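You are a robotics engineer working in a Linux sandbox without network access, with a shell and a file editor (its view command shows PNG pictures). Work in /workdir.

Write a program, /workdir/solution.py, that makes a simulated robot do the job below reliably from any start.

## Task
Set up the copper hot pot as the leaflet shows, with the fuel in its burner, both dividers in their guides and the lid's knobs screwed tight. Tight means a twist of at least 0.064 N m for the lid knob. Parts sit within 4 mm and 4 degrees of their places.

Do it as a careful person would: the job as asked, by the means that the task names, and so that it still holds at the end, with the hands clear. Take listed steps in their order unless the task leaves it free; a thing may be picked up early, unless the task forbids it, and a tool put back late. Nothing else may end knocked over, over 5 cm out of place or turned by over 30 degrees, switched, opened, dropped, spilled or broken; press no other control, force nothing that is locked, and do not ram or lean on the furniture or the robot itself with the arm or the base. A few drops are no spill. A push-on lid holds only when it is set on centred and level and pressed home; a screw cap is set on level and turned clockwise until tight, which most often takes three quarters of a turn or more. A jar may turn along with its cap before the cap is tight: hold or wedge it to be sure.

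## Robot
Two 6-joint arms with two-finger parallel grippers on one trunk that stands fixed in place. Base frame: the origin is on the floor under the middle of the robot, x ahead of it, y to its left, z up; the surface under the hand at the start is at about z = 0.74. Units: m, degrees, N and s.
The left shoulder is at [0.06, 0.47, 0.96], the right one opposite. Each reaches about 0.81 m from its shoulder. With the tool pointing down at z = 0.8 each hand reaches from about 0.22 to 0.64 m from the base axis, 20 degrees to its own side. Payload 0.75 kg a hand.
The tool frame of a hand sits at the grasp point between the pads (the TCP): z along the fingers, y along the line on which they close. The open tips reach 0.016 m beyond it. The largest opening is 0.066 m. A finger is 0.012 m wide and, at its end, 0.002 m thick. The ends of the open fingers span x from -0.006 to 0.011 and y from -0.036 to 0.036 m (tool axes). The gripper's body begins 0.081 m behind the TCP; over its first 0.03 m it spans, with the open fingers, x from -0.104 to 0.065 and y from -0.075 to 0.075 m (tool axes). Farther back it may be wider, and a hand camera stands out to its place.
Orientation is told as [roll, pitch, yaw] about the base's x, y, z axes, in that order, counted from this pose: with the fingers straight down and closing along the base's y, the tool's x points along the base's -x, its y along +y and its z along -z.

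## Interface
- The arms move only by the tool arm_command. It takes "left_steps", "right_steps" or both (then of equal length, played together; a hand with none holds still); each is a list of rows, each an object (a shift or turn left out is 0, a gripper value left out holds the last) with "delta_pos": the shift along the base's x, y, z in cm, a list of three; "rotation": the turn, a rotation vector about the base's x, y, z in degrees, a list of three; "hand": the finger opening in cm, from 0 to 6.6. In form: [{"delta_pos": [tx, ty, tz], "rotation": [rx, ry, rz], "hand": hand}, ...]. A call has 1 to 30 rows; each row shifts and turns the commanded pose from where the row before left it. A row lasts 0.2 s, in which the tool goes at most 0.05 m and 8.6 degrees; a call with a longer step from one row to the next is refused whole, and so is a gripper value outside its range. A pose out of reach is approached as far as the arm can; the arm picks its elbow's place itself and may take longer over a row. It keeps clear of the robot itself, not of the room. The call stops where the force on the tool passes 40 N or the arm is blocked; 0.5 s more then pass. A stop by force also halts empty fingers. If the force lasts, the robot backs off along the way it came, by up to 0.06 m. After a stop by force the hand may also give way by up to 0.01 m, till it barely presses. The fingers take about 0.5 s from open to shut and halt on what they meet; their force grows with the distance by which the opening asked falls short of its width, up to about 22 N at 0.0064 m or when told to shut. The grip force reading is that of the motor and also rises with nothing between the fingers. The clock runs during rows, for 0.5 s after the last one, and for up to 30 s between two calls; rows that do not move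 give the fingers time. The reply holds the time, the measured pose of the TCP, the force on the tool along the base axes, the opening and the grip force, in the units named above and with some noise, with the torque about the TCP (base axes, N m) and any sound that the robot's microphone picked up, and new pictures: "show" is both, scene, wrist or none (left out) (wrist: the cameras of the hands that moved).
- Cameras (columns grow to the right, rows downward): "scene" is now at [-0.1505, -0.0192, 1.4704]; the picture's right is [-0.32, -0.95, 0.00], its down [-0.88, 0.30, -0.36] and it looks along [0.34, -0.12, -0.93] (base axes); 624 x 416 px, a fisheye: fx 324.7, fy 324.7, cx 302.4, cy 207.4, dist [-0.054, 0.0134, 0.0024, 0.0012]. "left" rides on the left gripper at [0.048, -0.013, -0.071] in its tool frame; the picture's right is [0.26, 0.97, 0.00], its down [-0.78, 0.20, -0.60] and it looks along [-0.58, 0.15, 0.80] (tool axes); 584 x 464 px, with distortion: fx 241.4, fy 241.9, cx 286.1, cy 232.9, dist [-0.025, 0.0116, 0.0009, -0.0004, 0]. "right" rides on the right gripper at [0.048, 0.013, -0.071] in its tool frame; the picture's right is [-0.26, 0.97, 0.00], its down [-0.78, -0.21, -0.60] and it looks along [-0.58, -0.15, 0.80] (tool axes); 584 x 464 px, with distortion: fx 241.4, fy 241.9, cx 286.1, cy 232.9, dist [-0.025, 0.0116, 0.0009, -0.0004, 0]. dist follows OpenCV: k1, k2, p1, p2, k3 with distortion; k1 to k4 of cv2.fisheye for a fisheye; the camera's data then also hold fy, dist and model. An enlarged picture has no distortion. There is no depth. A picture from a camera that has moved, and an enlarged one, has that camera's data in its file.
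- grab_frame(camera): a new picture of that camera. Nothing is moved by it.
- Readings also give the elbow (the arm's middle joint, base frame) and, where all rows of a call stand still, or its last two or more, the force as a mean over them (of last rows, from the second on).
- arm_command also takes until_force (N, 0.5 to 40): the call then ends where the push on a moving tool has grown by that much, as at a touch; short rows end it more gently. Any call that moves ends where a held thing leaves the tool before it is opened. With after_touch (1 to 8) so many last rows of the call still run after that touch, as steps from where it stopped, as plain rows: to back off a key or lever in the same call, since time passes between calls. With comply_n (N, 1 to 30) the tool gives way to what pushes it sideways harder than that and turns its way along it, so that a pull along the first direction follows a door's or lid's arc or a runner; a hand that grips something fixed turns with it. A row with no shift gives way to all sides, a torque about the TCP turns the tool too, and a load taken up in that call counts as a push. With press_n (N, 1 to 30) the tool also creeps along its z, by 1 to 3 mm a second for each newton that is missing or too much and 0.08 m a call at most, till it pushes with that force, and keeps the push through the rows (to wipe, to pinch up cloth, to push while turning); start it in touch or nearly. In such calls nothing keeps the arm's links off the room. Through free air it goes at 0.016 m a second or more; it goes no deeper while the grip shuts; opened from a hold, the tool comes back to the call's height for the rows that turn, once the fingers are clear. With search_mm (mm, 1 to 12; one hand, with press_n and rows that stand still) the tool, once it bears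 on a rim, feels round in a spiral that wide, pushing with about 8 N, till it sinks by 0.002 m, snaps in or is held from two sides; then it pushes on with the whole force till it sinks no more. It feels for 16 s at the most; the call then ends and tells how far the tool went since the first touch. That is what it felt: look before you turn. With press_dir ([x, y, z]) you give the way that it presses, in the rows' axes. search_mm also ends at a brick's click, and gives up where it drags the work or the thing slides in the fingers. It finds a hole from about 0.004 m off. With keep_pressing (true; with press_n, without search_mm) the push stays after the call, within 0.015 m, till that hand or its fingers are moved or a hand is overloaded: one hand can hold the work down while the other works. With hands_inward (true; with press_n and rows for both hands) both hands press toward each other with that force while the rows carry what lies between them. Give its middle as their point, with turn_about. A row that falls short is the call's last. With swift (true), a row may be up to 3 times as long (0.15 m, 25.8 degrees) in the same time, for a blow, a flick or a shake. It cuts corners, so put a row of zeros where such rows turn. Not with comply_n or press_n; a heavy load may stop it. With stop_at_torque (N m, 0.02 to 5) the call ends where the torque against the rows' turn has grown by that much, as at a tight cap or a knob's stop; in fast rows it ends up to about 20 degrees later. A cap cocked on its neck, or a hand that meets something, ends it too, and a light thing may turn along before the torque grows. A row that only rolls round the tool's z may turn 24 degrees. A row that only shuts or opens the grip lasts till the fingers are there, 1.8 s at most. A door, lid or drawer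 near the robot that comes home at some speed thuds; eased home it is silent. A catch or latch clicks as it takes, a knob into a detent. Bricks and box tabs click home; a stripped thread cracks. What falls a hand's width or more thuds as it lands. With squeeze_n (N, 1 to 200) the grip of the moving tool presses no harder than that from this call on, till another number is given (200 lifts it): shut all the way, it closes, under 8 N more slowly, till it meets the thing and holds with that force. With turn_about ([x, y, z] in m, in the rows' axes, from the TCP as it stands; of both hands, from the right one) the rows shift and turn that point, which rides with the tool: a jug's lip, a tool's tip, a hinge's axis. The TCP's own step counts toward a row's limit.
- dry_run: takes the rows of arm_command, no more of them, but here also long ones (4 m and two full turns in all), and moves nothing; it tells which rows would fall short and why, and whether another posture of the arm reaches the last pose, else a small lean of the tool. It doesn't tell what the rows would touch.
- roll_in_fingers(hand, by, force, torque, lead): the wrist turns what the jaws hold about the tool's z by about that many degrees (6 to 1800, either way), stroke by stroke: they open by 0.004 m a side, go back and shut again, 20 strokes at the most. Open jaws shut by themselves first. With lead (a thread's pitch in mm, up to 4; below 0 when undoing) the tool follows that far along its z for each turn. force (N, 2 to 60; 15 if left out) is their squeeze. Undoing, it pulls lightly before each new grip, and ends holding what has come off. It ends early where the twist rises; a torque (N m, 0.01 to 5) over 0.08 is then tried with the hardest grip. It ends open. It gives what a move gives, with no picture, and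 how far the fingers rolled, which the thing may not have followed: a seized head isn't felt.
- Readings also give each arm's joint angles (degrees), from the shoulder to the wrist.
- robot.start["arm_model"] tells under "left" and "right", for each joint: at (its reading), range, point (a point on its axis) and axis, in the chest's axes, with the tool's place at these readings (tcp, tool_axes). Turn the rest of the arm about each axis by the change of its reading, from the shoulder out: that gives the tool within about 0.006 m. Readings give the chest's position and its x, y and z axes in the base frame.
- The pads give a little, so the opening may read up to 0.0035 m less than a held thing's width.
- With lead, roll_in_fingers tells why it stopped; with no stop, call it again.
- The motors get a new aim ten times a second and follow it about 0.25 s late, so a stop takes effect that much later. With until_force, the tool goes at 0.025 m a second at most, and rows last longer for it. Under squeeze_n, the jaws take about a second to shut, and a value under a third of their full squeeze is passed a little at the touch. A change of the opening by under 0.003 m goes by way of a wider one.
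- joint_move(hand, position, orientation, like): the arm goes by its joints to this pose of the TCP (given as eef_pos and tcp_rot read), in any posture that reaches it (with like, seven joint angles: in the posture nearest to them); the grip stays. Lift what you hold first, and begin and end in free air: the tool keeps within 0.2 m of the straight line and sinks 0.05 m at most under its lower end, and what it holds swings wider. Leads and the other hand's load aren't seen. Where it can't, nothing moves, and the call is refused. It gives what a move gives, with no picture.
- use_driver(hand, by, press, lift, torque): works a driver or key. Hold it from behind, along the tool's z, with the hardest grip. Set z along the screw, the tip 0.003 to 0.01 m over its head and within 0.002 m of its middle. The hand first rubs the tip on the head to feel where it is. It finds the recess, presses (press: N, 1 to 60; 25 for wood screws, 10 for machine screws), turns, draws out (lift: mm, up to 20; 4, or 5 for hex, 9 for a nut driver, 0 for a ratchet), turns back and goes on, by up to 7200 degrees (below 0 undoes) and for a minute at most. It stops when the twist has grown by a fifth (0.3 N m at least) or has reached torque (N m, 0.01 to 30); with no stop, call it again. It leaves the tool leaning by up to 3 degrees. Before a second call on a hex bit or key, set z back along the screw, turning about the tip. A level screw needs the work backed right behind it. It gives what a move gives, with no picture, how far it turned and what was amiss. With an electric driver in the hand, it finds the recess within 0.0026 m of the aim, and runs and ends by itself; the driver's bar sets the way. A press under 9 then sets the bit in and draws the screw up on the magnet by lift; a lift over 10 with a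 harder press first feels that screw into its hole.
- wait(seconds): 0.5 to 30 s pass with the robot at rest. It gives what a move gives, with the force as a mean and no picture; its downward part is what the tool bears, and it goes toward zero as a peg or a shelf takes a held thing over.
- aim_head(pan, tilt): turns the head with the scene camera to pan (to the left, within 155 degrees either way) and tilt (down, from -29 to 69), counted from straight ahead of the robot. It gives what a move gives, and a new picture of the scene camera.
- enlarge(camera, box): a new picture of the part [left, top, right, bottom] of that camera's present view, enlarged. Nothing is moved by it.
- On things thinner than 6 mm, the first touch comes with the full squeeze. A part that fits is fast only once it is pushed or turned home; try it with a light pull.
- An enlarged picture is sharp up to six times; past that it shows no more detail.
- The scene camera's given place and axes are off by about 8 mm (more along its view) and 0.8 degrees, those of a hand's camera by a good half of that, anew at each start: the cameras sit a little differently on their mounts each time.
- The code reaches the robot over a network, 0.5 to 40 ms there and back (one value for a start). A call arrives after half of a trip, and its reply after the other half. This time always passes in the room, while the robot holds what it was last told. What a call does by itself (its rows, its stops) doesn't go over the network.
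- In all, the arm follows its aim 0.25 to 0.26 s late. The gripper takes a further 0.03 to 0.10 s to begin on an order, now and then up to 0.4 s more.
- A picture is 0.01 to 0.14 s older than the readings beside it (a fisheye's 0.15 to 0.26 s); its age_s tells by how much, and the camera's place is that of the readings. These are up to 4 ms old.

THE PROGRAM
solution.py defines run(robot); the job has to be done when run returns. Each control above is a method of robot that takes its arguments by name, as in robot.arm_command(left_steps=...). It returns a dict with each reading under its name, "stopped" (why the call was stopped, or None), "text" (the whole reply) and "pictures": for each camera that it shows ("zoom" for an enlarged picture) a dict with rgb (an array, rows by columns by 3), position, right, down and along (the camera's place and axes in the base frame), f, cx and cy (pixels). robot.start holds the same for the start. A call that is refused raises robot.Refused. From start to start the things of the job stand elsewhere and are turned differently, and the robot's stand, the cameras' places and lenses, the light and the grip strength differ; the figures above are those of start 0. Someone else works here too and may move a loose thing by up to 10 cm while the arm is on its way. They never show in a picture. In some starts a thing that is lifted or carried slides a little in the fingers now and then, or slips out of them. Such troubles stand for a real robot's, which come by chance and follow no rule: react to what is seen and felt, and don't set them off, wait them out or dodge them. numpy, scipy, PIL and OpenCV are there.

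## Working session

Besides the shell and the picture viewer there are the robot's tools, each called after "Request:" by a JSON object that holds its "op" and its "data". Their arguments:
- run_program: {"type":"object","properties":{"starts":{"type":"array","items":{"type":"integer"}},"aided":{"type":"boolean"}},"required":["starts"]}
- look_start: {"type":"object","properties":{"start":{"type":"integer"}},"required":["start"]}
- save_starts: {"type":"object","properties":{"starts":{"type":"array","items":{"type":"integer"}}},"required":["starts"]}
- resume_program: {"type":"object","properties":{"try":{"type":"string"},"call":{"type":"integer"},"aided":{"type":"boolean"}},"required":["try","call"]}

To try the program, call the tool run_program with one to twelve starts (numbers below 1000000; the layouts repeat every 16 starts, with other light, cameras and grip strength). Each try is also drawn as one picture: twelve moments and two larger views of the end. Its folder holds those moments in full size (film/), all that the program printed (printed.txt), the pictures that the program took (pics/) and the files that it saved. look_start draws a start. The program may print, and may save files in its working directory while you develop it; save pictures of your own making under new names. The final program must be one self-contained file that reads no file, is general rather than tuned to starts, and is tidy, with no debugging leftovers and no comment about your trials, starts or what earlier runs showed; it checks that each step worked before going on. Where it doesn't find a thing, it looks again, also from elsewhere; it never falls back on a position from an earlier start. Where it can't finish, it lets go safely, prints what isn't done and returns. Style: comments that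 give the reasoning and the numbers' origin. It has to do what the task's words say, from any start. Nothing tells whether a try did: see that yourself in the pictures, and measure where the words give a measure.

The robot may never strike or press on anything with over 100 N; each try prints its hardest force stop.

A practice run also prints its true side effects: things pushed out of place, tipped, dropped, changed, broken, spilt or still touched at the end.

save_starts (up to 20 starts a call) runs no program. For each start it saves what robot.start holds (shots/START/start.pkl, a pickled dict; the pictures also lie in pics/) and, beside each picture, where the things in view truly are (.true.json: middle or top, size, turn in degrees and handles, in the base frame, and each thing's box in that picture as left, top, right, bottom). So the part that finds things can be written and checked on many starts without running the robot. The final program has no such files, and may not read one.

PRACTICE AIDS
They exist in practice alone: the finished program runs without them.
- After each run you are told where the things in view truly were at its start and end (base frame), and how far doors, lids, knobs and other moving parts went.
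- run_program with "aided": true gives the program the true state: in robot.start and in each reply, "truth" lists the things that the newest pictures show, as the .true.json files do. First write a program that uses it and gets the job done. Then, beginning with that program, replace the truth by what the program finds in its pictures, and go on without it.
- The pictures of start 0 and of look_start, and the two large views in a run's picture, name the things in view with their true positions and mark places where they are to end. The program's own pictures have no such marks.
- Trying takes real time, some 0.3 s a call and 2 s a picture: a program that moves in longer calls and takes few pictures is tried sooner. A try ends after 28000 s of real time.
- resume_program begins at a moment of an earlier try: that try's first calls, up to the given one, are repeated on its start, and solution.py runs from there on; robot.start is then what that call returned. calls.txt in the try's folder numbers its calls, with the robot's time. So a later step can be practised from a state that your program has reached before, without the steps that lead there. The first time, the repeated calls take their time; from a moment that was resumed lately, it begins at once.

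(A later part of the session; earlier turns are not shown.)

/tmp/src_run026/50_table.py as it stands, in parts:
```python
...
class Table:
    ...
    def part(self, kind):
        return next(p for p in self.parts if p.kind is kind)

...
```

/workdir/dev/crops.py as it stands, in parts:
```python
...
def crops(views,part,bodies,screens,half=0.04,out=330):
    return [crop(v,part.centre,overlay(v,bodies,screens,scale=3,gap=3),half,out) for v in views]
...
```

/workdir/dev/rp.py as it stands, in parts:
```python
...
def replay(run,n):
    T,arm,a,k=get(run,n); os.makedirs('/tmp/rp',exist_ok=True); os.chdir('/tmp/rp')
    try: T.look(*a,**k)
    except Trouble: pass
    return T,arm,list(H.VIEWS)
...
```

```bash
cd /workdir; cat src/30_vision.py src/35_finding.py
```

```text
# ---------------------------------------------------------------- pictures and edge fitting

def told_pose(picture):
    """The camera's pose as the robot tells it."""
    axes = np.stack([picture["right"], picture["down"], picture["along"]], 1)
    u, _, v = np.linalg.svd(axes)
    return pose(picture["position"], u @ v)


def sample(image, pixels, how=cv2.INTER_LINEAR):
    """The image's values at an array of (column, row) places."""
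    flat = np.asarray(pixels, np.float32).reshape(-1, 2)
    grid = np.pad(flat, ((0, 1024 - len(flat) % 1024), (0, 0))).reshape(-1, 1024, 2)
    values = cv2.remap(image, grid, None, how, borderMode=cv2.BORDER_REPLICATE)
    values = values.reshape((-1,) + image.shape[2:])[:len(flat)]
    return values.reshape(np.shape(pixels)[:-1] + image.shape[2:])


class View:
    """A picture, taken by a camera that sits at `mount` on the body `carrier`."""

    def __init__(self, picture, carrier, mount):
        self.picture, self.carrier, self.mount = picture, carrier, mount
        self.focal = np.array([picture["f"], picture.get("fy", picture["f"])])
        self.centre = np.array([picture["cx"], picture["cy"]]) - 0.5    # told from the pixels' corners
        self.size = np.array(picture["rgb"].shape[1::-1])
        self.blurs = {}

    def image(self):
        return cv2.GaussianBlur(self.picture["rgb"].astype(np.float32), (0, 0), 0.9)

    def grooves(self):
        """The direction of the local edge as a doubled angle, faded out where it is near the grain.
        Shiny metal shows either side of an edge as the brighter one, so the sign is dropped."""
        grooves, power = 0, 0
        for channel in self.image.transpose(2, 0, 1):
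            dx, dy = (cv2.Sobel(channel, cv2.CV_32F, i, 1 - i, scale=1 / 8) for i in (1, 0))
            grooves += np.dstack([dx * dx - dy * dy, 2 * dx * dy])
            power += dx * dx + dy * dy
        grain = max(float(np.percentile(power[::3, ::3], 25)), 0.25)
        grooves /= (power + 2.5 * grain)[..., None]
        return grooves

    @property
    def T(self):
        return self.carrier.T @ self.mount

    def blurred(self, pixels):
        if pixels not in self.blurs:
            self.blurs = {pixels: cv2.GaussianBlur(self.grooves, (0, 0), pixels)}
        return self.blurs[pixels]

    def pixels_of(self, local):
        """Pixels of points given in the camera's own axes."""
        flat = local[..., :2] / np.maximum(local[..., 2:], 1e-3)
        square = (flat ** 2).sum(-1, keepdims=True)
        k = self.picture.get("dist")
        if self.picture.get("model") == "fisheye":
            radius = np.sqrt(square) + 1e-12
            a = np.arctan(radius)
            flat = flat * a * np.polyval([k[3], k[2], k[1], k[0], 1], a * a) / radius
        elif k is not None:
            skew = np.array([k[3], k[2]])
            bulge = np.polyval([k[4], k[1], k[0], 1], square) + 2 * (flat @ skew)[..., None]
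            flat = flat * bulge + skew * square
        return self.centre + self.focal * flat

    def project(self, points):
        return self.pixels_of(apply(inverse(self.T), points))

    def shows(self, pixels, border=3):
        return ((pixels > border) & (pixels < self.size - 1 - border)).all(-1)


class Outline:
    """The edge points of a body that a view should show, `gap` pixels apart."""

    def __init__(self, view, body, others=(), gap=5.0, border=3):
        self.view, self.body = view, body
        eye = view.T[:3, 3]
        own_eye = apply(inverse(body.T), eye)
        self.pixel = max(length(own_eye - body.middle), 0.06) / view.focal[0]    # m a pixel
        curves = [c for solid in body.solids for c in solid.edges(own_eye, gap * self.pixel)]
        self.points, self.tangents = (np.concatenate(c) for c in zip(*curves))
        keep = self.project() & view.shows(self.pixels, border)
        world = apply(body.T, self.points)
        for other in [b for b in others if b is not body] + [body]:
            if keep.any():
                keep[keep] = ~other.hides(world[keep], eye)
        self.points, self.tangents = self.points[keep], self.tangents[keep]
        self.project()

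    def project(self):
        """Lay the points in the picture; tells which of them are not seen end-on."""
        ends = self.points + np.array([0, self.pixel])[:, None, None] * self.tangents
        self.pixels, ahead = self.view.pixels_of(apply(inverse(self.view.T) @ self.body.T, ends))
        self.along = unit(ahead - self.pixels)
        self.normals = self.along[:, ::-1] * [1, -1]
        nx, ny = self.normals.T
        self.grooves = np.stack([nx * nx - ny * ny, 2 * nx * ny], 1).astype(np.float32)
        return length(ahead - self.pixels) > 0.15

    def __len__(self):
        return len(self.points)

    def agreement(self, pixels):
        """From -1 to 1: how well the picture's edges run like the outline's, laid at `pixels`."""
        return (sample(self.view.grooves, pixels) * self.grooves).sum(-1) * self.view.shows(pixels, 1)

    def measure(self, reach):
        """Note each edge of the picture within `reach` pixels across the outline."""
        steps = np.arange(-int(reach) - 2, int(reach) + 3)
        across = self.pixels[:, None] + steps[:, None] * self.normals[:, None]
        strips = [across + s * self.along[:, None] for s in (-1.5, 0, 1.5)]
        colours = sample(self.view.image, np.array(strips), cv2.INTER_CUBIC).mean(0)
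        slope = length(colours[:, 2:] - colours[:, :-2]) / 2
        before, peak, after = slope[:, :-2], slope[:, 1:-1], slope[:, 2:]
        bend = np.minimum(before - 2 * peak + after, -1e-6)
        self.offsets = steps[2:-2] + np.clip(0.5 * (before - after) / bend, -1, 1)
        parallel = self.agreement(across[:, 2:-2].swapaxes(0, 1)).T.clip(0) ** 2
        self.trust = ((peak > before) & (peak >= after)) * parallel
        self.contrast = np.sqrt(peak)

    def misses(self, slack):
        """For the poses as they now are: how far the likeliest edge lies from each point, the
        weight of that reading, its slope against a shift of the point, and the point itself."""
        world = apply(self.body.T, self.points)
        probes = self.view.project(world + np.vstack([np.zeros(3), 1e-5 * np.eye(3)])[:, None])
        moved = ((probes - self.pixels) * self.normals).sum(-1)
        gaps = self.offsets - moved[0][:, None]
        fit = self.trust * np.exp(-0.5 * (gaps / slack) ** 2)
        best = (np.arange(len(world)), (fit * self.contrast).argmax(1))
        return gaps[best], fit[best], (moved[1:] - moved[0]).T / 1e-5, world

    def match(self):
        """The share of the outline that lies on an edge of the picture."""
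        if len(self) < 8:
            return 0.0
        slack = max(1.0, 0.4 * MM / self.pixel)
        self.measure(2 * slack + 1)
        return float(self.misses(slack)[1].mean())


def outlines_of(pairs, others, gap=5.0):
    return [o for o in (Outline(view, body, others, gap) for view, body in pairs) if len(o) >= 8]


def matched(outlines):
    """The share of all these outlines' points that lies on edges."""
    return sum(o.match() * len(o) for o in outlines) / max(sum(map(len, outlines)), 1)


def evidence(outlines):
    """The log odds that outlines lie right: a quarter of the points hit some edge by chance,
    and three neighbours count as one."""
    return sum((o.match() - 0.25) * len(o) for o in outlines) / 3


def carried(lever):
    """The matrix that turns a body's twist into the twist at a point `lever` away."""
    matrix = np.eye(6)
    matrix[:3, 3:] = np.cross(np.eye(3), lever).T
    return matrix


def spread(shift, turn, frame=None):
    """The covariance of a pose that is known to so many mm along, and degrees about, three axes:
    the map's, or those of `frame`, a pose counted from the body's origin."""
    frame = np.eye(4) if frame is None else frame
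    sizes = np.concatenate([np.ones(3) * shift * MM, np.ones(3) * turn * DEG])
    root = carried(-frame[:3, 3]) @ np.kron(np.eye(2), frame[:3, :3]) * sizes
    return root @ root.T


class Belief:
    """What is known of a body's pose before a fit: it is near T, or where it is now.
    With a parent, T counts in that body's frame."""

    def __init__(self, body, covariance, T=None, parent=None):
        self.body, self.parent = body, parent
        if T is None:
            T = body.T if parent is None else inverse(parent.T) @ body.T
        self.T, self.whiten = T.copy(), np.linalg.inv(np.linalg.cholesky(covariance))

    @property
    def expected(self):
        return self.T if self.parent is None else self.parent.T @ self.T

    def misses(self):
        return self.whiten @ twist_between(self.body.T, self.expected)


def fit_poses(pairs, beliefs, others=(), slacks=(3.0, 1.5, 1.0)):
    """Move the bodies named in `beliefs` (cameras' carriers too) until the outline of each
    (view, body) pair lies on its picture's edges. Returns the pose covariance of each."""
    free = list(dict.fromkeys(b.body for b in beliefs))
    cells = {body: slice(6 * i, 6 * i + 6) for i, body in enumerate(free)}
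    size = 6 * len(free)
    for slack, before in zip(slacks, (np.inf,) + slacks):
        if before > 3:    # after a small move the same points are in sight
            outlines = outlines_of(pairs, others)
        for outline in outlines:
            outline.project()
            outline.slack = slack * max(1.0, 0.25 * MM / outline.pixel)
            outline.measure(3 * outline.slack)
        for _ in range(5):
            normal, pull = np.zeros((size, size)), np.zeros(size)
            for outline in outlines:
                miss, weight, slope, world = outline.misses(outline.slack)
                rows = np.zeros((len(miss), size))
                for body, sign in ((outline.body, 1), (outline.view.carrier, -1)):
                    if body in cells:
                        lever = np.cross(world - body.at, slope)
                        rows[:, cells[body]] += sign * np.hstack([slope, lever])
                # Neighbouring points err alike, so each counts for less than its own scatter.
                weight = weight / (0.7 ** 2 + (0.3 * MM / outline.pixel) ** 2)
                normal += rows.T @ (rows * weight[:, None])
                pull += rows.T @ (weight * miss)
            for belief in beliefs:
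                rows = np.zeros((6, size))
                rows[:, cells[belief.body]] = np.eye(6)
                if belief.parent in cells:
                    rows[:, cells[belief.parent]] = -carried(belief.expected[:3, 3] - belief.parent.at)
                rows = belief.whiten @ rows
                normal += rows.T @ rows
                pull += rows.T @ belief.misses()
            step = np.linalg.solve(normal, pull)
            for body in free:
                body.T = nudged(body.T, step[cells[body]])
    covariance = np.linalg.inv(normal)
    return {body: covariance[cells[body], cells[body]] for body in free}


def likely_shifts(outlines, reach, count=3):
    """The shifts in the picture, up to `reach` pixels, that lay the outlines best on its edges."""
    view, reach = outlines[0].view, int(reach)
    grooves = np.pad(view.blurred(1.5), ((reach, reach), (reach, reach), (0, 0)))
    score = np.zeros((2 * reach + 1, 2 * reach + 1), np.float32)
    for outline in outlines:
        for (u, v), groove in zip(np.round(outline.pixels).astype(int), outline.grooves):
            patch = grooves[v:v + 2 * reach + 1, u:u + 2 * reach + 1]
            score += patch[..., 0] * groove[0] + patch[..., 1] * groove[1]
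    rows, columns = np.nonzero(score == ndimage.maximum_filter(score, 5))
    order = np.argsort(-score[rows, columns])[:count]
    return [np.array([columns[i], rows[i]], float) - reach for i in order]


def likely_poses(outlines, poses, count=3):
    """Of many poses for one body, some 2 mm apart, the few unlike ones that fit best."""
    poses, score, best = np.array(poses), 0, []
    for outline in outlines:
        view, some = outline.view, slice(None, None, len(outline) // 80 + 1)
        local = inverse(view.T) @ poses
        pixels = view.pixels_of(outline.points[some] @ local[:, :3, :3].swapaxes(1, 2) + local[:, None, :3, 3])
        edges = sample(view.blurred(np.ceil(0.7 * MM / outline.pixel)), pixels) * view.shows(pixels)[..., None]
        score = score + (edges * outline.grooves[some]).sum((1, 2)) * some.step
    corners = outlines[0].points[::len(outlines[0]) // 8]
    for T in poses[np.argsort(-score)[:60]]:
        if all(length(apply(T, corners) - apply(other, corners)).max() > 3 * MM for other in best):
            best.append(T)
    return best[:count]


# ---------------------------------------------------------------- finding things

def overhead(views, low, high, pixel=0.7 * MM):
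    """Pictures taken from one spot, redrawn as one that looks straight down on the table
    between the corners `low` and `high`. In it a thing's size does not depend on its place."""
    eye = views[0].T[:3, 3]
    rows, columns = ((np.array(high) - low) / pixel).astype(int)
    step = 8    # the mapping is smooth, so it is worked out on a coarse grid
    v, u = (np.mgrid[:rows // step + 2, :columns // step + 2] - 0.5) * step
    ground = np.dstack([high[0] - v * pixel, high[1] - u * pixel, np.full(u.shape, TABLE)])
    rgb, inset = np.uint8(0), np.float32(0)
    for view in views:
        pixels = cv2.resize(view.project(ground).astype(np.float32), None, fx=step, fy=step)
        pixels = pixels[step:-step, step:-step]
        inside = np.minimum(pixels, (view.size - 1).astype(np.float32) - pixels)
        inside = np.minimum(inside[..., 0], inside[..., 1])
        drawn = cv2.remap(view.picture["rgb"], pixels, None, cv2.INTER_LINEAR)
        rgb, inset = np.where((inside > inset)[..., None], drawn, rgb), np.maximum(inside, inset)
    picture = {"rgb": rgb, "f": (eye[2] - TABLE) / pixel,
               "cx": (high[1] - eye[1]) / pixel, "cy": (high[0] - eye[0]) / pixel}
    T = pose(eye, np.array([[0, -1, 0], [-1, 0, 0], [0, 0, -1]]))
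    return View(picture, views[0].carrier, inverse(views[0].carrier.T) @ T)


def materials(view):
    """For each material, how much every other pixel looks like it (0 to 1).

    Colours are taken as log ratios against the grey table, which cancels the light's cast;
    the figures are the medians measured on the parts.
    """
    red, green, blue = np.log(view.image[::2, ::2] + 4).transpose(2, 0, 1)
    warm, yellow, light = red - green, green - blue, np.maximum(red, green)
    grey = (np.abs(warm - 0.08) < 0.2) & (np.abs(yellow - 0.15) < 0.25) & (light > np.median(light) - 0.4)
    warm, yellow, light = (c - np.median(c[grey] if grey.any() else c) for c in (warm, yellow, light))

    def within(value, low, high, fade=0.06):
        return np.clip(np.minimum(value - low, high - value) / fade + 0.5, 0, 1)

    return {"green": within(warm, -0.9, -0.22) * within(yellow, -0.1, 0.32),
            "brass": within(warm, -0.25, 0.42) * within(yellow, 0.6, 3),
            "copper": within(warm, 0.12, 2) * within(yellow - warm, -0.6, 0.45) * within(yellow, 0.27, 2),
            "wood": within(warm, 0.12, 0.38) * within(yellow, 0.25, 0.58),
            "pink": within(warm, 0.15, 2) * within(yellow, -2, -0.05),
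            "steel": within(warm, -0.45, 0.15) * within(yellow + 0.3 * warm, -0.12, 0.12) * within(light, -0.8, 3),
            "black": within(light, -9, -0.5, 0.2) * within(yellow, -0.15, 0.35),
            "paper": within(warm, -0.2, 0.15) * within(yellow, -0.3, 0.2) * within(light, 0.17, 3, 0.1),
            "marble": within(warm, -0.08, 0.08) * within(yellow, -0.09, 0.09) * within(light, -0.75, 3)}


def resting(kind, axes, place):
    """The pose of a part with these axes whose middle is over `place` and that rests on its height."""
    T = pose(place - axes @ kind.middle, axes)
    T[2, 3] = place[2] - (kind.skin @ axes[2]).min()
    return T


def stances(kind):
    """The axes in which a part may have come to lie, some 7 mm apart at its rim.
    The wide ones only lean; the fuel and the pipe are the same either way up."""
    step = min(7 * MM / kind.radius, 18 * DEG)
    most = DEG * (36 if kind.radius > 0.05 else 76 if kind is DIVIDER else 90 if kind in (FUEL, PIPE) else 180)
    firsts = [np.eye(3)]
    if kind is DIVIDER:    # flat on its face, turned any way
        firsts = [turn[:3, :3] @ rot([90 * DEG, 0, 0]) for turn in TURNS]
    return [rot_z(way) @ rot_y(tilt) @ rot_z(-way) @ first
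            for tilt in np.linspace(0, most, 2 * round(most / step / 2) + 1)
            for way in np.linspace(0, 2 * np.pi, int(2 * np.pi * np.sin(tilt) / step) + 1, endpoint=False)
            for first in firsts]


def overlap(a, b):
    """How deep one part's pose reaches into the other's; they are taken as filled up."""
    if length(a.centre - b.centre) > a.span + b.span:
        return 0.0
    depths = []
    for one, other in ((a, b), (b, a)):
        points = apply(inverse(other.T) @ one.T, np.vstack([one.kind.skin, one.middle]))
        radius = other.kind.solids[0].profile[:, 0].max() if isinstance(other.solids[0], Lathe) else 0
        depths.append(np.minimum(radius - length(points[:, :2]),
                                 other.kind.height / 2 - np.abs(points[:, 2] - other.kind.height / 2)).max())
    return max(depths)


class Finder:
    """Searches an overhead view for things."""

    def __init__(self, view):
        self.view, self.materials = view, materials(view)
        self.pixel = (view.T[2, 3] - TABLE) / view.focal[0]

    def colour(self, name, pixels):
        return sample(self.materials[name], pixels / 2)

    def ground(self, pixels):
        """The points of the table top that these pixels show."""
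        eye = self.view.T[:3, 3]
        rays = np.c_[(pixels - self.view.centre) / self.view.focal, np.ones(len(pixels))] @ self.view.T[:3, :3].T
        return eye + rays * (TABLE - eye[2]) / rays[:, 2:]

    def patches(self, name, allowed):
        """Points all over the large patches of a material, leaving out those that are not `allowed`."""
        mask = cv2.morphologyEx((self.materials[name][::2, ::2] > 0.5).astype(np.uint8), cv2.MORPH_OPEN, np.ones((3, 3)))
        points = self.ground(4 * np.stack([columns, rows], 1))
        mask[rows, columns] = allowed(points)
        labels = ndimage.label(cv2.morphologyEx(mask, cv2.MORPH_CLOSE, np.ones((3, 3))))[0][rows, columns]
        return points[(np.bincount(labels) > 0.08 * np.count_nonzero(labels))[labels] & (labels > 0)]

    def overlook(self, bodies, others):
        """Wipe out the edges that these bodies explain."""
        mask = np.zeros(self.view.grooves.shape[:2], np.uint8)
        for outline in outlines_of([(self.view, body) for body in bodies], others, gap=4):
            ends = outline.pixels[:, None] + [[-2], [2]] * outline.along[:, None]
            cv2.polylines(mask, np.round(ends).astype(np.int32), False, 1, 2)
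        self.view.grooves[mask > 0] = 0
        self.view.blurs = {}

    def surface(self, part, others=(), count=60):
        points = apply(part.T, part.kind.skin[::len(part.kind.skin) // (3 * count) + 1])
        for body in [part] + [b for b in others if b is not part]:
            points = points[~body.hides(points, self.view.T[:3, 3])]
        return points

    def colour_share(self, part, others=()):
        pixels = self.view.project(self.surface(part, others))
        return float(self.colour(part.kind.colour, pixels).mean()) if len(pixels) > 4 else 0.0

    def slid(self, points, shifts):
        pixels = self.view.project(points + np.vstack([np.zeros(3), MM * np.eye(3)[:2]])[:, None])
        return pixels[0] + np.tensordot(shifts[:, :2] / MM, pixels[1:] - pixels[0], 1)

    def guesses(self, kind, turns, cells, cell, step=2 * MM, count=6):
        """The likeliest poses: slide the outline and the colour over each cell, in each turn."""
        grooves = self.view.blurred(round(0.4 * step / self.pixel, 1))
        line = np.arange(-cell / 2, cell / 2, step)
        shifts = np.array([(x, y, 0) for x in line for y in line])
        found = []
        for place in cells:
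            under = place + kind.skin[::len(kind.skin) // 12] * [1, 1, 0.5]
            if self.colour(kind.colour, self.slid(under, shifts[::7])).mean(1).max() < 0.2:
                continue
            for axes in turns:
                part = Part(kind, resting(kind, axes, place))
                gap = max(3, 0.15 * kind.radius / self.pixel)
                outline = Outline(self.view, part, gap=gap, border=-cell / self.pixel)
                if len(outline) < 8:
                    continue
                edges = sample(grooves, self.slid(apply(part.T, outline.points), shifts))
                score = (edges.reshape(len(shifts), -1) @ outline.grooves.ravel() / len(outline)
                         * self.colour(kind.colour, self.slid(self.surface(part, count=25), shifts)).mean(1))
                found.append((score.max(), shifted(part.T, shifts[score.argmax()])))
        found.sort(key=lambda entry: -entry[0])
        return [Part(kind, T) for _, T in found[:count]]

    def turn_to_fit(self, part):
        """Find the turn of the pot by its handles and guides, or of the lid by its studs."""
        shell = Body(part.T, part.solids[:1], part.middle, part.span)

        def score(T):
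            outline = Outline(self.view, Body(T, part.solids[1:]), [shell], gap=2)
            if not len(outline):
                return 0.0
            plain = self.colour("copper", outline.pixels)
            return outline.agreement(outline.pixels) @ (1.3 - plain)

        part.T = max((part.T @ pose(0, rot_z(a)) for a in np.arange(0, np.pi, DEG)), key=score)

    def refine(self, part, others, slacks=(4, 2.5, 1.5), tilt=1.5, colour=True):
        """Fit a guess to the picture; tells how well it fits then, from 0 to 1."""
        pairs = [(self.view, part)]
        fit_poses(pairs, [Belief(part, spread((8, 8, tilt), (tilt, tilt, 5)))], others, slacks)
        outline = Outline(self.view, part, others, gap=3)
        seen = len(outline) / max(len(Outline(self.view, part, gap=3, border=-999)), 1)
        share = self.colour_share(part, others) if colour else 1
        return outline.match() * min(1, share / 0.6) * min(1, 0.4 + 1.5 * seen)
```

```bash
cd /workdir; cat src/60_planning.py; cat dev/harness.py; cat dev/crops.py; cat dev/t_check.py; cat dev/relook.py; cat dev/ed.py
```

```text
# ---------------------------------------------------------------- planning

EASY = 3.0       # the effort of a move that needs no second thought


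class Relief:
    """The heights of some bodies as seen from above, grown by each of four margins."""

    CELL = 1.5 * MM
    MARGINS = np.array([1, 3, 6, 11])    # in cells
    CORNER, SHAPE = np.array([0.0, -0.9]), np.array([660, 1200])

    def __init__(self, bodies):
        heights = np.full(self.SHAPE, TABLE, np.float32)
        for body in bodies:
            points = apply(body.T, body.kind.fine_skin)
            np.maximum.at(heights.ravel(), self.cells(points), points[:, 2].astype(np.float32))
        discs = [cv2.getStructuringElement(cv2.MORPH_ELLIPSE, (2 * m + 1, 2 * m + 1)) for m in self.MARGINS]
        self.grown = np.stack([cv2.dilate(heights, disc).ravel() for disc in discs], 1)

    def cells(self, points):
        index = np.clip(((points[:, :2] - self.CORNER) / self.CELL).astype(int), 0, self.SHAPE - 1)
        return index[:, 0] * self.SHAPE[1] + index[:, 1]

    def lifts(self, points):
        """How far the points have to rise to keep each margin."""
        return (self.grown[self.cells(points)] - points[:, 2:]).max(0) + self.MARGINS * self.CELL


def arm_skin(arm, T):
    """Points on the hand, without its fingers, and under the forearm."""
    return np.vstack([apply(T, HAND_SKIN), apply(arm.limb_poses(T)[1], FOREARM_SKIN)])


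def grasps(kind, lean=None):
    """The ways to hold a part, as the tool's poses in its frame, but for turns about its axis."""
    lean = kind.lean if lean is None else lean
    sides = TURNS[::12] if kind.grip[1] else TURNS[:1]    # a wall is pinched with either finger inside
    return [pose(kind.grip + [x * MM, 0, TIP_HALF_WIDTH * abs(np.sin(tilt * DEG))]) @ side
            @ tool_pose(0, 0, tilt * DEG)
            for tilt in (0, 10, 20, 30, 40, 50, 60, -10, -20) if abs(tilt) <= lean
            for x in ((0, -7, 7) if kind is DIVIDER else (0,)) for side in sides]


def effort(arm, relief, kind, T, grasp, give=0.0):
    """The price of holding a part at T, and of getting there from above: for a joint near its
    limit, for leaning fingers, a close shave or a blocked view. It is infinite where it cannot be done."""
    tool = T @ grasp
    lean = np.arccos(np.clip(-tool[2, 2], -1, 1))
    price = np.inf if lean > 63 * DEG or abs(tool[2, 1]) > 0.3 else arm.strain(tool, give)
    if price == np.inf:
        return price
    fingers = relief.lifts(apply(tool, finger_skin(round(kind.opening / MM))))
    body = relief.lifts(arm_skin(arm, tool))
    price += np.array([np.inf, 1.2, 0.3, 0])[fingers > 0].sum() + np.array([np.inf, 4, 1.2, 0.3])[body > 0].sum()
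    if price < np.inf:
        price += 2.5 * (relief.lifts(apply(tool, np.linspace(TIP, arm.mount[:3, 3], 12)[2:]))[0] > 0)
        rise = max(fingers[-1], body[-1], relief.lifts(apply(T, kind.skin))[-1])
        price += 0.7 * arm.strain(shifted(tool, rise * UP), 0.7 * GIVE + give)
    off_middle = abs((apply(grasp, TIP) - kind.middle) @ np.cross(grasp[:3, 1], UP))
    return price + (lean / (35 * DEG)) ** 2 + off_middle / (30 * MM)


def efforts(arms, relief, kind, T, ways):
    """The effort for each arm, each way to hold a part at T, and each turn of that about its axis."""
    return np.array([[[effort(arm, relief, kind, T @ turn, way) for turn in TURNS] for way in ways] for arm in arms])


def best_move(kind, picks, places, free):
    """The least effort of picking and placing with one grasp, and its index among the picks.
    If `free`, the part may end turned any way; else only by half a turn."""
    total = picks + np.min([np.roll(places, turn, 2) for turn in range(0, 24, 1 if free else 12)], 0)
    if kind is DIVIDER:
        total[..., np.arange(24) % 12 > 0] = np.inf
    return total.min(), np.unravel_index(total.argmin(), total.shape)


def viewpoint(arms, table, part):
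    """An arm, and a pose from which its camera sees a part well, from another side than the head's
    and without hiding it from that. Each failure brings another choice."""
    relief, options, chance = Relief(table.obstacles()), [], np.random.default_rng(part.failures)
    points = apply(part.T, part.kind.skin[::len(part.kind.skin) // 30])
    near = [body for body in table.obstacles(but=part) if length(body.at - part.at) < 0.25]
    sight = unit((part.at - table.head.at) * [1, 1, 0])
    for arm, yaw, tilt, (back, up) in itertools.product(arms, range(-120, 121, 20), (5, 25, 45), ((90, 30), (50, 70))):
        heading = rot_z(yaw * DEG)[:, 0]
        T = tool_pose(part.centre - (back * MM + 0.7 * part.kind.radius) * heading + up * MM * UP, yaw * DEG, tilt * DEG)
        rise = max(relief.lifts(np.vstack([apply(T, finger_skin(66)), arm_skin(arm, T)]))[-1] + 20 * MM, 0)
        T = shifted(T, rise * UP)
        camera = T @ arm.mount
        aside = np.arccos(unit(apply(inverse(camera), part.centre))[2])
        price = arm.strain(T) + rise / 0.06 + abs(heading @ sight) + (aside / (30 * DEG)) ** 4 + 1.5 * arm.is_resting
        price += part.failures * chance.random() / 2
        if price < min((option[0] for option in options), default=np.inf):
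            hand = Body(T, finger_blocks(66) + HAND_BLOCKS, arm.hand.middle, arm.hand.span)
            forearm = Body(arm.limb_poses(T)[1], [LIMB_BLOCK], span=0.4)
            hidden = sum(np.any([body.hides(points, eye) for body in bodies], 0).mean()
                         for eye, bodies in ((camera[:3, 3], near + [hand]), (table.head.at, [hand, forearm])))
            options.append((price + 3 * hidden, arm, T))
    if not options:
        raise Trouble(f"the {part.kind.name} is out of reach")
    return min(options, key=lambda option: option[0])[1:]


def route(arm, table, goal, opening):
    """Poses that lead the hand over everything to `goal`, or to above it.

    The wrist swings about the shoulder, and what is held stays level. It is carried no higher
    than needed, and round things rather than over them, so that a slip does little harm.
    """
    def polar(T):
        wrist = arm.wrist(T)
        swing, heading = np.arctan2(wrist[1], wrist[0]), np.arctan2(-T[0, 1], T[1, 1])
        roll = -arm.backward(T)[5]
        return (np.array([swing, length(wrist[:2]), wrist[2], roll + wrapped(heading - swing - roll)]),
                pose(0, rot_z(-heading) @ T[:3, :3]))

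    (first, first_lean), (last, last_lean) = polar(arm.hand.T), polar(goal)
    change = twist_between(first_lean, last_lean)
    relief, own = Relief(table.obstacles(but=arm.held)), finger_skin(round(opening / MM))
    if arm.held:
        own = np.vstack([own, apply(arm.hold, arm.held.kind.skin)])
    step, spare, slope = (14 * MM, 4 * MM, 1.5) if arm.held else (25 * MM, 20 * MM, 0.8)
    routes = []
    for bow in (0, -0.05, 0.05, -0.1, 0.1, -0.16):
        way = length((last - first) * [max(first[1], last[1]) + 0.05, 1, 0, 0.13]) + 0.2 * length(change)
        count = int((way + abs(bow)) / step) + 2
        poses, needs = [], []
        for share in np.linspace(0, 1, count):
            swing, reach, height, roll = first + share * (last - first)
            wrist = arm.shoulder + rot_z(swing) @ [reach + bow * np.sin(np.pi * share), 0, height]
            T = pose(wrist, rot_z(swing + roll)) @ nudged(first_lean, share * change) @ pose(arm.links[2] * UP)
            poses.append(T)
            needs.append(T[2, 3] + spare + relief.lifts(np.vstack([apply(T, own), arm_skin(arm, T)]))[-1])
        needs[0], needs[-1] = max(needs[0], poses[0][2, 3]), max(needs[-1], goal[2, 3])
        apart = np.abs(np.arange(count) - np.arange(count)[:, None])
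        heights = (np.array(needs) - slope * step * (apart - 1).clip(0)).max(1)    # the arm cuts corners
        poses = [shifted(T, (z - T[2, 3]) * UP) for T, z in zip(poses, heights)]
        price = sum(T[2, 3] - TABLE + 0.05 + (arm.strain(T, GIVE) == np.inf)
                    + 0.5 * bool(arm.held and table.into_table(T[:3, 3]) < 0.04) for T in poses)
        routes.append((price, poses))
    return min(routes, key=lambda entry: entry[0])[1]
"""dev wrapper: logging, overlays, state snapshots for resume"""
import os
os.environ['OMP_NUM_THREADS']='1'
import lib, traceback
from lib import *
from PIL import Image
cv2.setNumThreads(1)
KN={'base':BASE,'cup':CUP,'tablet':FUEL,'ring':RING,'stand':STAND,'pot':POT,'divider':DIVIDER,'lid':LID,'pipe':PIPE,'cap':CAP,'knob':KNOB}
def nm(p): return p.kind.name.split()[-1] if p else '-'
def f1(v,u=MM): return '['+' '.join('%.1f'%x for x in np.asarray(v)/u)+']'
class Spy:
    replay=0
    def __init__(s,r): s.r=r; s.start=r.start; s.Refused=r.Refused; s.n=0; s.truth=None; s.t=r.start['t']; s.log=open('log.txt','w',buffering=1); s.t0=time.time()
    def __getattr__(s,k):
        f=getattr(s.r,k)
        def g(**kw):
            rep=f(**kw); s.n+=1; s.t=rep.get('t',s.t)
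            for p in list((rep.get('pictures') or {}).values())[:1]: pickle.dump(dict(p,rgb=cv2.imencode('.png',p['rgb'],[16,1])[1]),open('shot_%04d.pkl'%s.n,'wb'))
            if rep.get('truth'): s.truth=rep['truth']
            snd=[l for l in rep['text'].split('\n') if 'sound' in l.lower() or 'heard' in l.lower()]
            if snd or rep.get('stopped'): L('   !!',snd,rep.get('stopped'))
            return rep
        return g
R=None
def L(*a): print('%d'%R.n,*a,file=R.log)
SHARED={k:v for k,v in vars(lib).items() if isinstance(v,Kind) or v is PLATE}
class P(pickle.Pickler):
    def persistent_id(s,o): return 'R' if o is R else 'big' if isinstance(o,np.ndarray) and o.size>200000 else next((k for k,v in SHARED.items() if v is o),None) if isinstance(o,(Kind,Part)) else None
class U(pickle.Unpickler):
    def persistent_load(s,k): return R if k=='R' else SHARED.get(k)
def mend(T):
    for a in T.arms:
        if not hasattr(a,'limbs'): a.wall=T.edge[:,0,1].max(); a.limbs=[Body(X,[LIMB_BLOCK],(0,0,-0.15),0.21) for X in a.limb_poses(a.hand.T)]
    for p in T.parts: p.__dict__.setdefault('threaded',p.tight)
    for a in T.arms: a.__dict__.setdefault('unknown',np.linalg.inv(np.eye(30)+sum(s[3].T@s[3] for s in a.sightings)))
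def load_state(f):
    n,job=U(open(f,'rb')).load()
    for p in job.table.parts: p.solids=p.kind.solids
    mend(job.table)
    return n,job
def snapshot(job):
    rep=R.wait(seconds=0.5); P(open('state_%04d_%.1f.pkl'%(R.n,rep['t']),'wb')).dump((R.n,job))
def true_of(p):
    c=[t for t in R.truth or [] if KN.get(t['name'].split()[-1]) is p.kind]
    return min(c,key=lambda t:length(np.array(t['centre'])-p.centre)) if c else None
def wrap(cls,name,before=None,after=None):
    if not hasattr(cls,name): return
    f=getattr(cls,name)
    def g(self,*a,**k):
        c=before(self,*a,**k) if before else None; out=None
        try: out=f(self,*a,**k); return out
        finally:
            if after: after(c,out,self,*a,**k)
    setattr(cls,name,g)
VIEWS=[]
_vi=View.__init__
def vi(s,*a): _vi(s,*a); VIEWS.append(s); del VIEWS[:-2]
View.__init__=vi
def look_b(T,arm,target=None,with_head=False,doubtful=None,**k): VIEWS.clear(); P(open('pre_%04d.pkl'%(R.n+1+with_head),'wb')).dump((T,arm,target,with_head,doubtful,k)); return arm.hand.T@pose(TIP),arm.hold,target.T if target else None
def look_a(c,out,T,arm,target=None,with_head=False,doubtful=None,**k):
    views=list(VIEWS); d=twist_between(c[0],arm.hand.T@pose(TIP)); s='   look hand%s %.1fd'%(f1(d[:3]),length(d[3:])/DEG)
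    M=lambda p:'/'.join('%.2f'%Outline(v,p,T.screens).match() for v in views)
    if target: s+=' | %s m%s d%s'%(nm(target),M(target),f1(target.at-c[2][:3,3]))
    p=arm.held or (doubtful and target)
    if p:
        s+=' | %s m%s tilt%.1f'%(nm(p),M(p),tilt_of(p.T)/DEG)
        if arm.held: d=twist_between(c[1],arm.hold); s+=' dh%s %.1fd'%(f1(d[:3]),length(d[3:])/DEG)
        if target and target is not p:
            s+=' rel%s'%f1(p.centre-target.centre); a,b=true_of(p),true_of(target)
            if a and b: s+=' err%s tt%s'%(f1(p.centre-target.centre-np.array(a['centre'])+b['centre']),a['tilt'])
    L(s)
    if not R.replay:
        pickle.dump(R.truth,open('truth_%04d.pkl'%R.n,'wb')); return
    near=[b for b in T.known if length(b.at-arm.hand.at)<.25]
    ims=[overlay(v,near,T.screens) for v in views]
    if ims:
        h=max(i.shape[0] for i in ims); Image.fromarray(np.hstack([np.pad(i,((0,h-i.shape[0]),(0,0),(0,0))) for i in ims])).save('look_%04d.jpg'%R.n,quality=88)
wrap(Table,'look',look_b,look_a)
def settle_a(c,out,arm,T,*a,point=TIP,**k):
    d=twist_between(T@pose(point),arm.hand.T@pose(point))
    if R.n>c or not out: L('   settle',out,R.n-c,f1(d[:3]),'%.1fd'%(length(d[3:])/DEG))
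wrap(Arm,'settle',lambda *a,**k:R.n,settle_a)
wrap(Arm,'grip',None,lambda c,o,arm,op,*a,**k:k.get('rows')==1 or L('   grip %.1f -> %.1f'%(op/MM,arm.opening/MM)))
wrap(Arm,'play',lambda arm,*a,**k:(arm.q,arm.aim),lambda c,o,arm,aims,*a,**k:pickle.dump(dict(n=R.n,side=arm.side,q0=c[0],aim0=c[1],aims=np.array(aims),q=arm.q,load=arm.load,held=nm(arm.held),force=arm.reply[arm.side+'_contact_force'],torque=arm.reply[arm.side+'_torque']),open('trace.pkl','ab')))
def desc(T): return '%d/%d'%(round(np.arctan2(-T[0,1],T[1,1])/DEG),round(np.arcsin(-T[2,0])/DEG))
wrap(Hands,'reach_round',lambda H,arm,part,grasp,*a,**k:L('  take',arm.side,nm(part),f1(part.at),desc(part.T@grasp)))
wrap(Hands,'lower',lambda H,arm,goal,*a,**k:L('  lower',nm(arm.held),'on',nm(goal.parent),round(goal.depth/MM),f1(goal.T[:3,3])))
def check_a(c,o,J,p):
    s='  check %s at%s tilt%.1f lost=%d seated=%d'%(nm(p),f1(p.at),tilt_of(p.T)/DEG,p.lost,p.seated); t=true_of(p)
    if p.kind.on and not J.table.part(p.kind.on).lost: s+=' rel%s'%f1(apply(inverse(J.table.part(p.kind.on).T),p.at)-p.kind.seat*[0,0,1])
    L(s,t and (t['centre'],t['tilt']))
wrap(Job,'check',None,check_a)
def twist_a(c,o,J):
    a,b=true_of(J.table.part(LID)),true_of(J.table.part(POT)); L('  lid twist',o and round(o/DEG,1),a and b and (a['yaw'],b['yaw']))
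wrap(Job,'lid_twist',None,twist_a)
wrap(Job,'search',lambda J,p:(snapshot(J),L('SEARCH',nm(p),f1(p.at))))
wrap(Job,'clear_hands',lambda J:(snapshot(J),L('RECOVER')))
wrap(Table,'update',lambda T:R.n,lambda c,o,T:R.n>c+1 and L('  update',R.n-c,'doubtful:',[nm(p) for p in T.parts if p.doubtful]))
wrap(Table,'whereabouts',lambda *a:time.process_time(),lambda c,o,T,f,k,cells:L('  whereabouts',len(cells),[(f1(x[:3,3]),round(tilt_of(x)/DEG)) for x in o or []],'%.0fs'%(time.process_time()-c)))
wrap(Hands,'push_knob',lambda H,k,s:L('  push knob %.1f'%(yaw_of(s)/DEG)))
def verdict():
    tr=R.r.grab_frame(camera='scene').get('truth')
    if not tr: return ''
    G=lambda k:[t for t in tr if KN.get(t['name'].split()[-1]) is k]; bad=[]
    for k in dict.fromkeys(LEAFLET_ORDER[1:]):
        if not G(k.on) or len(G(k))<LEAFLET_ORDER.count(k): bad.append(k.name+' unseen'); continue
        u=G(k.on)[0]
        for t in G(k):
            d=rot_z(-u['yaw']*DEG)@(np.array(t['centre'])-u['centre']); d[2]=t['foot_top_z'][0]-u['foot_top_z'][0]; e=length(np.abs(d)-k.seat)/MM
            y=abs(wrapped(t['yaw']-u['yaw'],180)) if k in(LID,DIVIDER) else 0
            if e>3.2 or t['tilt']>3 or y>2: bad.append('%s %.1fmm tilt%d yaw%d'%(k.name,e,t['tilt'],y))
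    return 'VERDICT '+(str(bad) if bad else 'ok')
def step_b(J,part): snapshot(J); L('STEP',nm(part),'t=%.0f real=%.0f cpu=%.0f'%(R.t,time.time()-R.t0,time.process_time()))
wrap(Job,'step',step_b)
_ti=Trouble.__init__
def ti(s,*a): _ti(s,*a); R and L('TROUBLE',*a)
Trouble.__init__=ti
def begin(robot):
    global R
    R=Spy(robot)
    if robot.start['t']>0:
        f=sorted(glob.glob('/workdir/runs/*/state_*_%.1f.pkl'%robot.start['t']))[-1]; R.n,job=load_state(f); print('resumed',f); return R,job
    return R,None
def run(robot):
    R,job=begin(robot)
    try: print('left',[nm(p) for p in job.work()]) if job else lib.run(R)
    except Exception: print(traceback.format_exc()[-300:]); L(traceback.format_exc())
    import resource; s='%s calls %d real %.0f cpu %.0f mem %d'%(verdict(),R.n,time.time()-R.t0,time.process_time(),resource.getrusage(0).ru_maxrss/1024); print(s); L(s)
from rp import *
def crop(view,point,im,half=0.04,out=330):
    k=im.shape[1]/view.size[0]; c=view.project(point)*k; r=half/length(point-view.T[:3,3])*view.focal[0]*k
    return cv2.warpAffine(im,np.array([[1,0,r-c[0]],[0,1,r-c[1]]])*out/(2*r),(out,out),flags=cv2.INTER_AREA)
def crops(views,part,bodies,screens,half=0.04,out=330):
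    return [crop(v,part.centre,overlay(v,bodies,screens,scale=3,gap=3),half,out) for v in views]
def tiles_finder(run,T,first,last):
    tl=[pic(run,n) for n in range(first,last+1) if os.path.exists(f'/workdir/runs/{run}/shot_{n:04d}.pkl')]
    return Finder(overhead([View(t,T.head,inverse(told_pose(T.wide_view.picture))@told_pose(t)) for t in tl],*AREA))
"""t_check.py glob: redo the checks and twist measurements of runs offline"""
from rp import *
import re,io
for d in sorted(glob.glob('/workdir/runs/%s/log.txt'%sys.argv[1])):
    run=d.split('/')[-2]; out=''; seen={}
    for l in open(d):
        if ' check ' in l or 'lid twist' in l:
            key=l.split()[2]; seen[key]=seen.get(key,0)+1
            if seen[key]>4: continue
            H.R.log=io.StringIO(); n=int(l.split()[0]); T,arm,a,k=get(run,n); p=a[1]
            J=Job.__new__(Job); J.table,J.arms,J.hands=T,T.arms,Hands(T); ev=[]
            def insp(*_,**__):
                v=T.look(*a,**k); ev.append(v); ev.append(evidence(outlines_of([(x,p) for x in v],T.screens))); return v
            J.hands.inspect=insp
            if 'twist' in l: out+=' TW%.1f(was %s)'%(J.lid_twist()/DEG,l.split('twist')[1].strip()); continue
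            J.check(p); t,u=true_of(p),p.kind.on and true_of(T.part(p.kind.on))
            truly=bool(t and u and abs(length(np.array(t['centre'][:2])-u['centre'][:2])-length(p.kind.seat[:2]))<.004 and t['tilt']<3 and abs(t['foot_top_z'][0]-u['foot_top_z'][0]-p.kind.seat[2]-.0024*(p.kind is KNOB))<.002)
            if p.seated or truly or p.lost: out+=' %s%d'%(nm(p)[:3],100*evidence(outlines_of([(x,p) for x in ev[0]],T.screens))/ev[1])+('' if p.seated==truly else '!%d@%d'%(p.seated,n))+'L'*p.lost
    print(run[9:],out)
"""relook.py pattern [run glob]: replay the looks whose log line matches, old and new side by side"""
from rp import *
import re
for d in sorted(glob.glob('/workdir/runs/%s/log.txt'%(sys.argv[2] if len(sys.argv)>2 else '024_*'))):
    run=d.split('/')[-2]; k=0
    for l in open(d):
        if ' look ' in l and re.search(sys.argv[1],l) and k<(int(sys.argv[3]) if len(sys.argv)>3 else 99):
            k+=1; print(run[-2:],'was',' '.join(re.findall(r'm\d[\d./]+',l)[-1:]),end=' | '); replay(run,int(l.split()[0]))
import glob
def path(n): return glob.glob('/workdir/src/%s_*.py'%n)[0] if isinstance(n,int) else n
def sub(n,*pairs):
    p=path(n); s=open(p).read()
    for a,b in zip(pairs[::2],pairs[1::2]):
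        assert a in s,(p,a); s=s.replace(a,b)
    open(p,'w').write(s)
def between(n,a,b,text):
    p=path(n); s=open(p).read(); i=s.index(a); j=s.index(b,i) if b else len(s); open(p,'w').write(s[:i]+text+s[j:])
```

```bash
cd /workdir; cat dev/rp.py; sed -n '/STEP lid/,/STEP knob/p' runs/026_start52/log.txt | cut -c1-200; grep -n "check knob\|lower knob\|TROUBLE" runs/026_start52/log.txt | head -8; for d in runs/026_start*; do echo $d $(grep "check lid\|lid twist" $d/log.txt | cut -c1-40 | tr '\n' ';'); done
```

```text
"""offline replay of looks: rp.py run first last"""
import harness as H
from harness import *
class FR:
    replay=1; n=0; truth=None; log=sys.stdout
    def arm_command(s,**k): return dict(s.reply,stopped=None,pictures={'left':s.pics[0],'right':s.pics[0]})
    def enlarge(s,**k): return {'pictures':{'zoom':s.pics[1]}}
H.R=FR()
def numbers(run): return sorted(int(f[-8:-4]) for f in glob.glob(f'/workdir/runs/{run}/pre_*.pkl'))
@functools.lru_cache(None)
def picmap(run):
    d=f'/workdir/runs/{run}/'
    calls=[int(l.split()[0]) for l in open(d+'calls.txt') if l.split()[3:4] and l.split()[3] in('grab_frame','enlarge','aim_head')]
    fs=sorted((f for f in glob.glob(d+'pics/*.png') if not os.path.basename(f).startswith('000')),key=lambda f:int(os.path.basename(f).split('_')[0]))
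    return dict(zip(calls[::-1],fs[::-1]))
def pic(run,n):
    f=f'/workdir/runs/{run}/shot_{n:04d}.pkl'
    if os.path.exists(f): p=pickle.load(open(f,'rb')); return dict(p,rgb=cv2.imdecode(p['rgb'],1))
    f=picmap(run)[n]; return dict(json.load(open(f[:-3]+'json')),rgb=np.array(Image.open(f).convert('RGB')))
def get(run,n):
    T,arm,target,with_head,doubtful,k=U(open(f'/workdir/runs/{run}/pre_{n:04d}.pkl','rb')).load()
    for p in T.parts: p.solids=p.kind.solids
    H.R.reply=arm.reply; H.mend(T)
    f=f'/workdir/runs/{run}/truth_{n:04d}.pkl'
    H.R.pics=[pic(run,m) for m in range(n-bool(with_head),n+1)]; H.R.truth=pickle.load(open(f,'rb')) if os.path.exists(f) else None; H.R.n=n
    return T,arm,(arm,target,with_head,doubtful),k
def replay(run,n):
    T,arm,a,k=get(run,n); os.makedirs('/tmp/rp',exist_ok=True); os.chdir('/tmp/rp')
    try: T.look(*a,**k)
    except Trouble: pass
    return T,arm,list(H.VIEWS)
if __name__=='__main__':
    run=sys.argv[1]
    for n in numbers(run):
        if int(sys.argv[2])<=n<=int(sys.argv[3]): replay(run,n)
426 STEP lid t=678 real=1148 cpu=114
426   take right lid [534.8 -256.1 745.2] 105/-20
429    look hand[-0.5 -0.5 0.3] 0.3d | lid m0.83 d[0.2 0.7 -0.1]
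431    look hand[-0.2 -0.2 0.1] 0.2d | lid m0.85 d[-0.2 -0.2 -0.0]
432    settle True 1 [0.6 0.6 0.4] 0.4d
434    look hand[-0.2 0.1 -0.0] 0.2d | lid m0.79 d[0.0 -0.1 -0.0]
435    grip 0.0 -> 59.1
437    look hand[-0.1 0.0 0.0] 0.1d | lid m0.79 tilt0.6 dh[-0.1 0.1 -0.1] 0.1d
437   lower lid on pot 6 [342.2 63.9 856.9]
441    look hand[0.6 -0.6 -0.7] 0.2d | pot m0.73/0.75 d[-0.0 0.4 -0.2] | lid m0.81/0.78 tilt0.5 dh[-0.3 -0.0 0.6] 2.7d rel[0.6 -1.8 77.1] err[0.6 0.2 -0.9] tt0
444    look hand[-0.1 0.3 0.0] 0.1d | pot m0.73/0.76 d[-0.1 0.0 0.2] | lid m0.79/0.77 tilt0.2 dh[0.0 0.0 -0.0] 0.2d rel[-0.6 0.4 54.0] err[0.4 0.4 -1.0] tt0
447    look hand[-0.2 -0.1 0.5] 0.1d | pot m0.88/0.77 d[0.1 0.1 0.3] | lid m0.76/0.77 tilt0.1 dh[0.0 -0.0 0.0] 0.1d rel[-0.4 0.2 44.7] err[-0.4 0.2 -1.3] tt0
450    look hand[-0.4 0.5 1.4] 0.2d | pot m0.38/0.72 d[0.1 -0.2 -1.0] | lid m0.82/0.78 tilt0.2 dh[-0.0 0.0 -0.0] 0.1d rel[-0.2 0.0 21.4] err[-1.2 0.0 0.4] tt0
454    look hand[-0.4 -0.1 0.5] 0.2d | pot m0.26/0.71 d[-0.3 -0.1 0.7] | lid m0.82/0.82 tilt0.1 dh[-0.2 0.0 -0.7] 0.8d rel[0.5 0.3 9.1] err[-0.5 0.3 0.1] tt0
456    grip 66.0 -> 66.1
460    look hand[0.4 -0.2 -0.7] 0.2d | lid m0.70/0.86 d[0.7 0.4 0.7] | lid m0.70/0.86 tilt0.1
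460   check lid at[343.5 64.9 857.1] tilt0.0 lost=0 seated=1 rel[0.6 -1.1 0.0] ([0.349, 0.074, 0.873], 0)
462   update 2 doubtful: []
463 STEP knob t=741 real=1234 cpu=120
213:477   lower knob on lid 0 [297.0 32.5 873.1]
219:494   check knob at[295.3 29.3 874.0] tilt0.2 lost=0 seated=0 rel[43.1 -40.4 0.0] ([0.302, 0.039, 0.887], 0)
228:507   lower knob on lid 11 [399.0 54.9 873.4]
252:584 TROUBLE the lid knob does not go in
254:585   lower knob on - 0 [450.0 230.0 745.0]
262:603   check knob at[452.5 231.3 745.0] tilt0.0 lost=0 seated=0 rel[-181.8 80.8 -128.9] ([0.458, 0.241, 0.758], 0)
271:619   lower knob on lid 11 [398.0 55.6 873.1]
289:673 TROUBLE the lid knob does not go in
runs/026_start45 471 check lid at[374.3 83.4 857.3] til;632 lid twist -2.4 (81.0, -96.0);797 lid twist -6.6 (76.0, -97.0);818 lid twist -0.0 (83.0, -97.0);
runs/026_start46 414 check lid at[335.6 59.2 857.1] til;571 lid twist -1.9 (-105.0, 77.0);752 lid twist -4.2 (-107.0, 78.0);771 lid twist -0.4 (-103.0, 78.0);
runs/026_start47 484 check lid at[341.7 62.9 856.8] til;647 lid twist -1.8 (-102.0, -101.0);810 lid twist -11.3 (-110.0, -98.0);837 lid twist -1.7 (-98.0, -96.0);857 lid twist -1.5 (-98.0, -96.0);
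runs/026_start48 352 check lid at[326.1 50.6 857.4] til;524 lid twist -3.8 (-109.0, -105.0);691 lid twist -8.8 (-116.0, -108.0);715 lid twist 0.7 (-106.0, -107.0);
runs/026_start49 456 check lid at[340.0 61.5 857.5] til;619 lid twist -4.3 (-104.0, -99.0);787 lid twist -6.9 (-108.0, -101.0);808 lid twist -3.4 (-103.0, -99.0);831 lid twist -0.8 (-100.0, -99.0);
runs/026_start50 412 check lid at[336.6 60.6 857.2] til;577 lid twist -3.0 (74.0, -102.0);713 lid twist -6.8 (70.0, -102.0);734 lid twist -0.8 (77.0, -102.0);
runs/026_start51 342 check lid at[486.6 -302.6 745.0] t;393 check lid at[320.2 46.2 857.3] til;543 lid twist -2.6 (-106.0, -104.0);708 lid twist -4.9 (-108.0, -104.0);727 lid twist -0.2 (-104.0, -104.0);
runs/026_start52 460 check lid at[343.5 64.9 857.1] til;
runs/026_start53 389 check lid at[335.8 59.5 857.2] til;538 lid twist -3.3 (-106.0, -102.0);699 lid twist -8.0 (-110.0, -101.0);720 lid twist 0.7 (-101.0, -101.0);
runs/026_start54 433 check lid at[368.5 41.2 857.3] til;593 lid twist -3.2 (76.0, -101.0);772 lid twist -6.1 (70.0, -104.0);789 lid twist -1.2 (75.0, -104.0);
runs/026_start55 493 check lid at[340.4 64.2 857.4] til;651 lid twist -3.9 (-107.0, -102.0);826 lid twist -6.7 (-110.0, -102.0);844 lid twist -1.4 (-105.0, -102.0);
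runs/026_start59 528 check lid at[359.9 109.0 858.0] ti;696 lid twist -2.8 (-101.0, 83.0);886 lid twist -6.0 (-104.0, 83.0);906 lid twist -0.6 (-99.0, 83.0);
```

```bash
cd /workdir/dev; cat > /tmp/a.py <<'E'
from crops import *
ims=[]
for n in (429,437,441,454,460):
    T,arm,views=replay('026_start52',n); lid=T.part(LID)
    ims+=crops(views,lid,[lid],T.screens,half=0.09,out=400)
ims+=[0*ims[0]]*(8-len(ims))
Image.fromarray(np.vstack([np.hstack(ims[:4]),np.hstack(ims[4:])])).save('/tmp/a.png')
E
PYTHONPATH=. python /tmp/a.py
```

```text
Traceback (most recent call last):
  File "/tmp/a.py", line 1, in <module>
    from crops import *
  File "/workdir/dev/crops.py", line 1, in <module>
    from rp import *
  File "/workdir/dev/rp.py", line 2, in <module>
    import harness as H
  File "/workdir/dev/harness.py", line 4, in <module>
    import lib, traceback
  File "/workdir/dev/lib.py", line 5, in <module>
    exec(compile(open(_f).read(),_f,'exec'),globals())
    ~~~~^^^^^^^^^^^^^^^^^^^^^^^^^^^^^^^^^^^^^^^^^^^^^^
  File "/workdir/src/10_geometry.py", line 5, in <module>
    import cv2
ModuleNotFoundError: No module named 'cv2'
```

View /tmp/a.png

```text
The path /tmp/a.png does not exist. Please provide a valid path.
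```

```bash
cd /workdir/dev; echo $PYTHONPATH; cp /tmp/a.py x_a.py; python x_a.py
```

```text
429    look hand[-0.6 -0.5 0.3] 0.3d | lid m0.83 d[0.2 0.7 -0.2]
437    look hand[0.0 0.0 0.0] 0.0d | lid m0.79 tilt0.6 dh[-0.1 0.1 -0.1] 0.1d
441    look hand[0.6 -0.6 -0.7] 0.2d | pot m0.73/0.75 d[-0.0 0.4 -0.2] | lid m0.81/0.78 tilt0.5 dh[-0.3 -0.0 0.6] 2.7d rel[0.6 -1.8 77.1] err[0.6 0.2 -0.9] tt0
454    look hand[-0.4 -0.1 0.5] 0.2d | pot m0.26/0.71 d[-0.3 -0.1 0.7] | lid m0.82/0.82 tilt0.1 dh[-0.2 0.0 -0.7] 0.8d rel[0.5 0.3 9.1] err[-0.5 0.3 0.1] tt0
460    look hand[0.4 -0.2 -0.7] 0.2d | lid m0.70/0.86 d[0.7 0.4 0.7] | lid m0.70/0.86 tilt0.1
```

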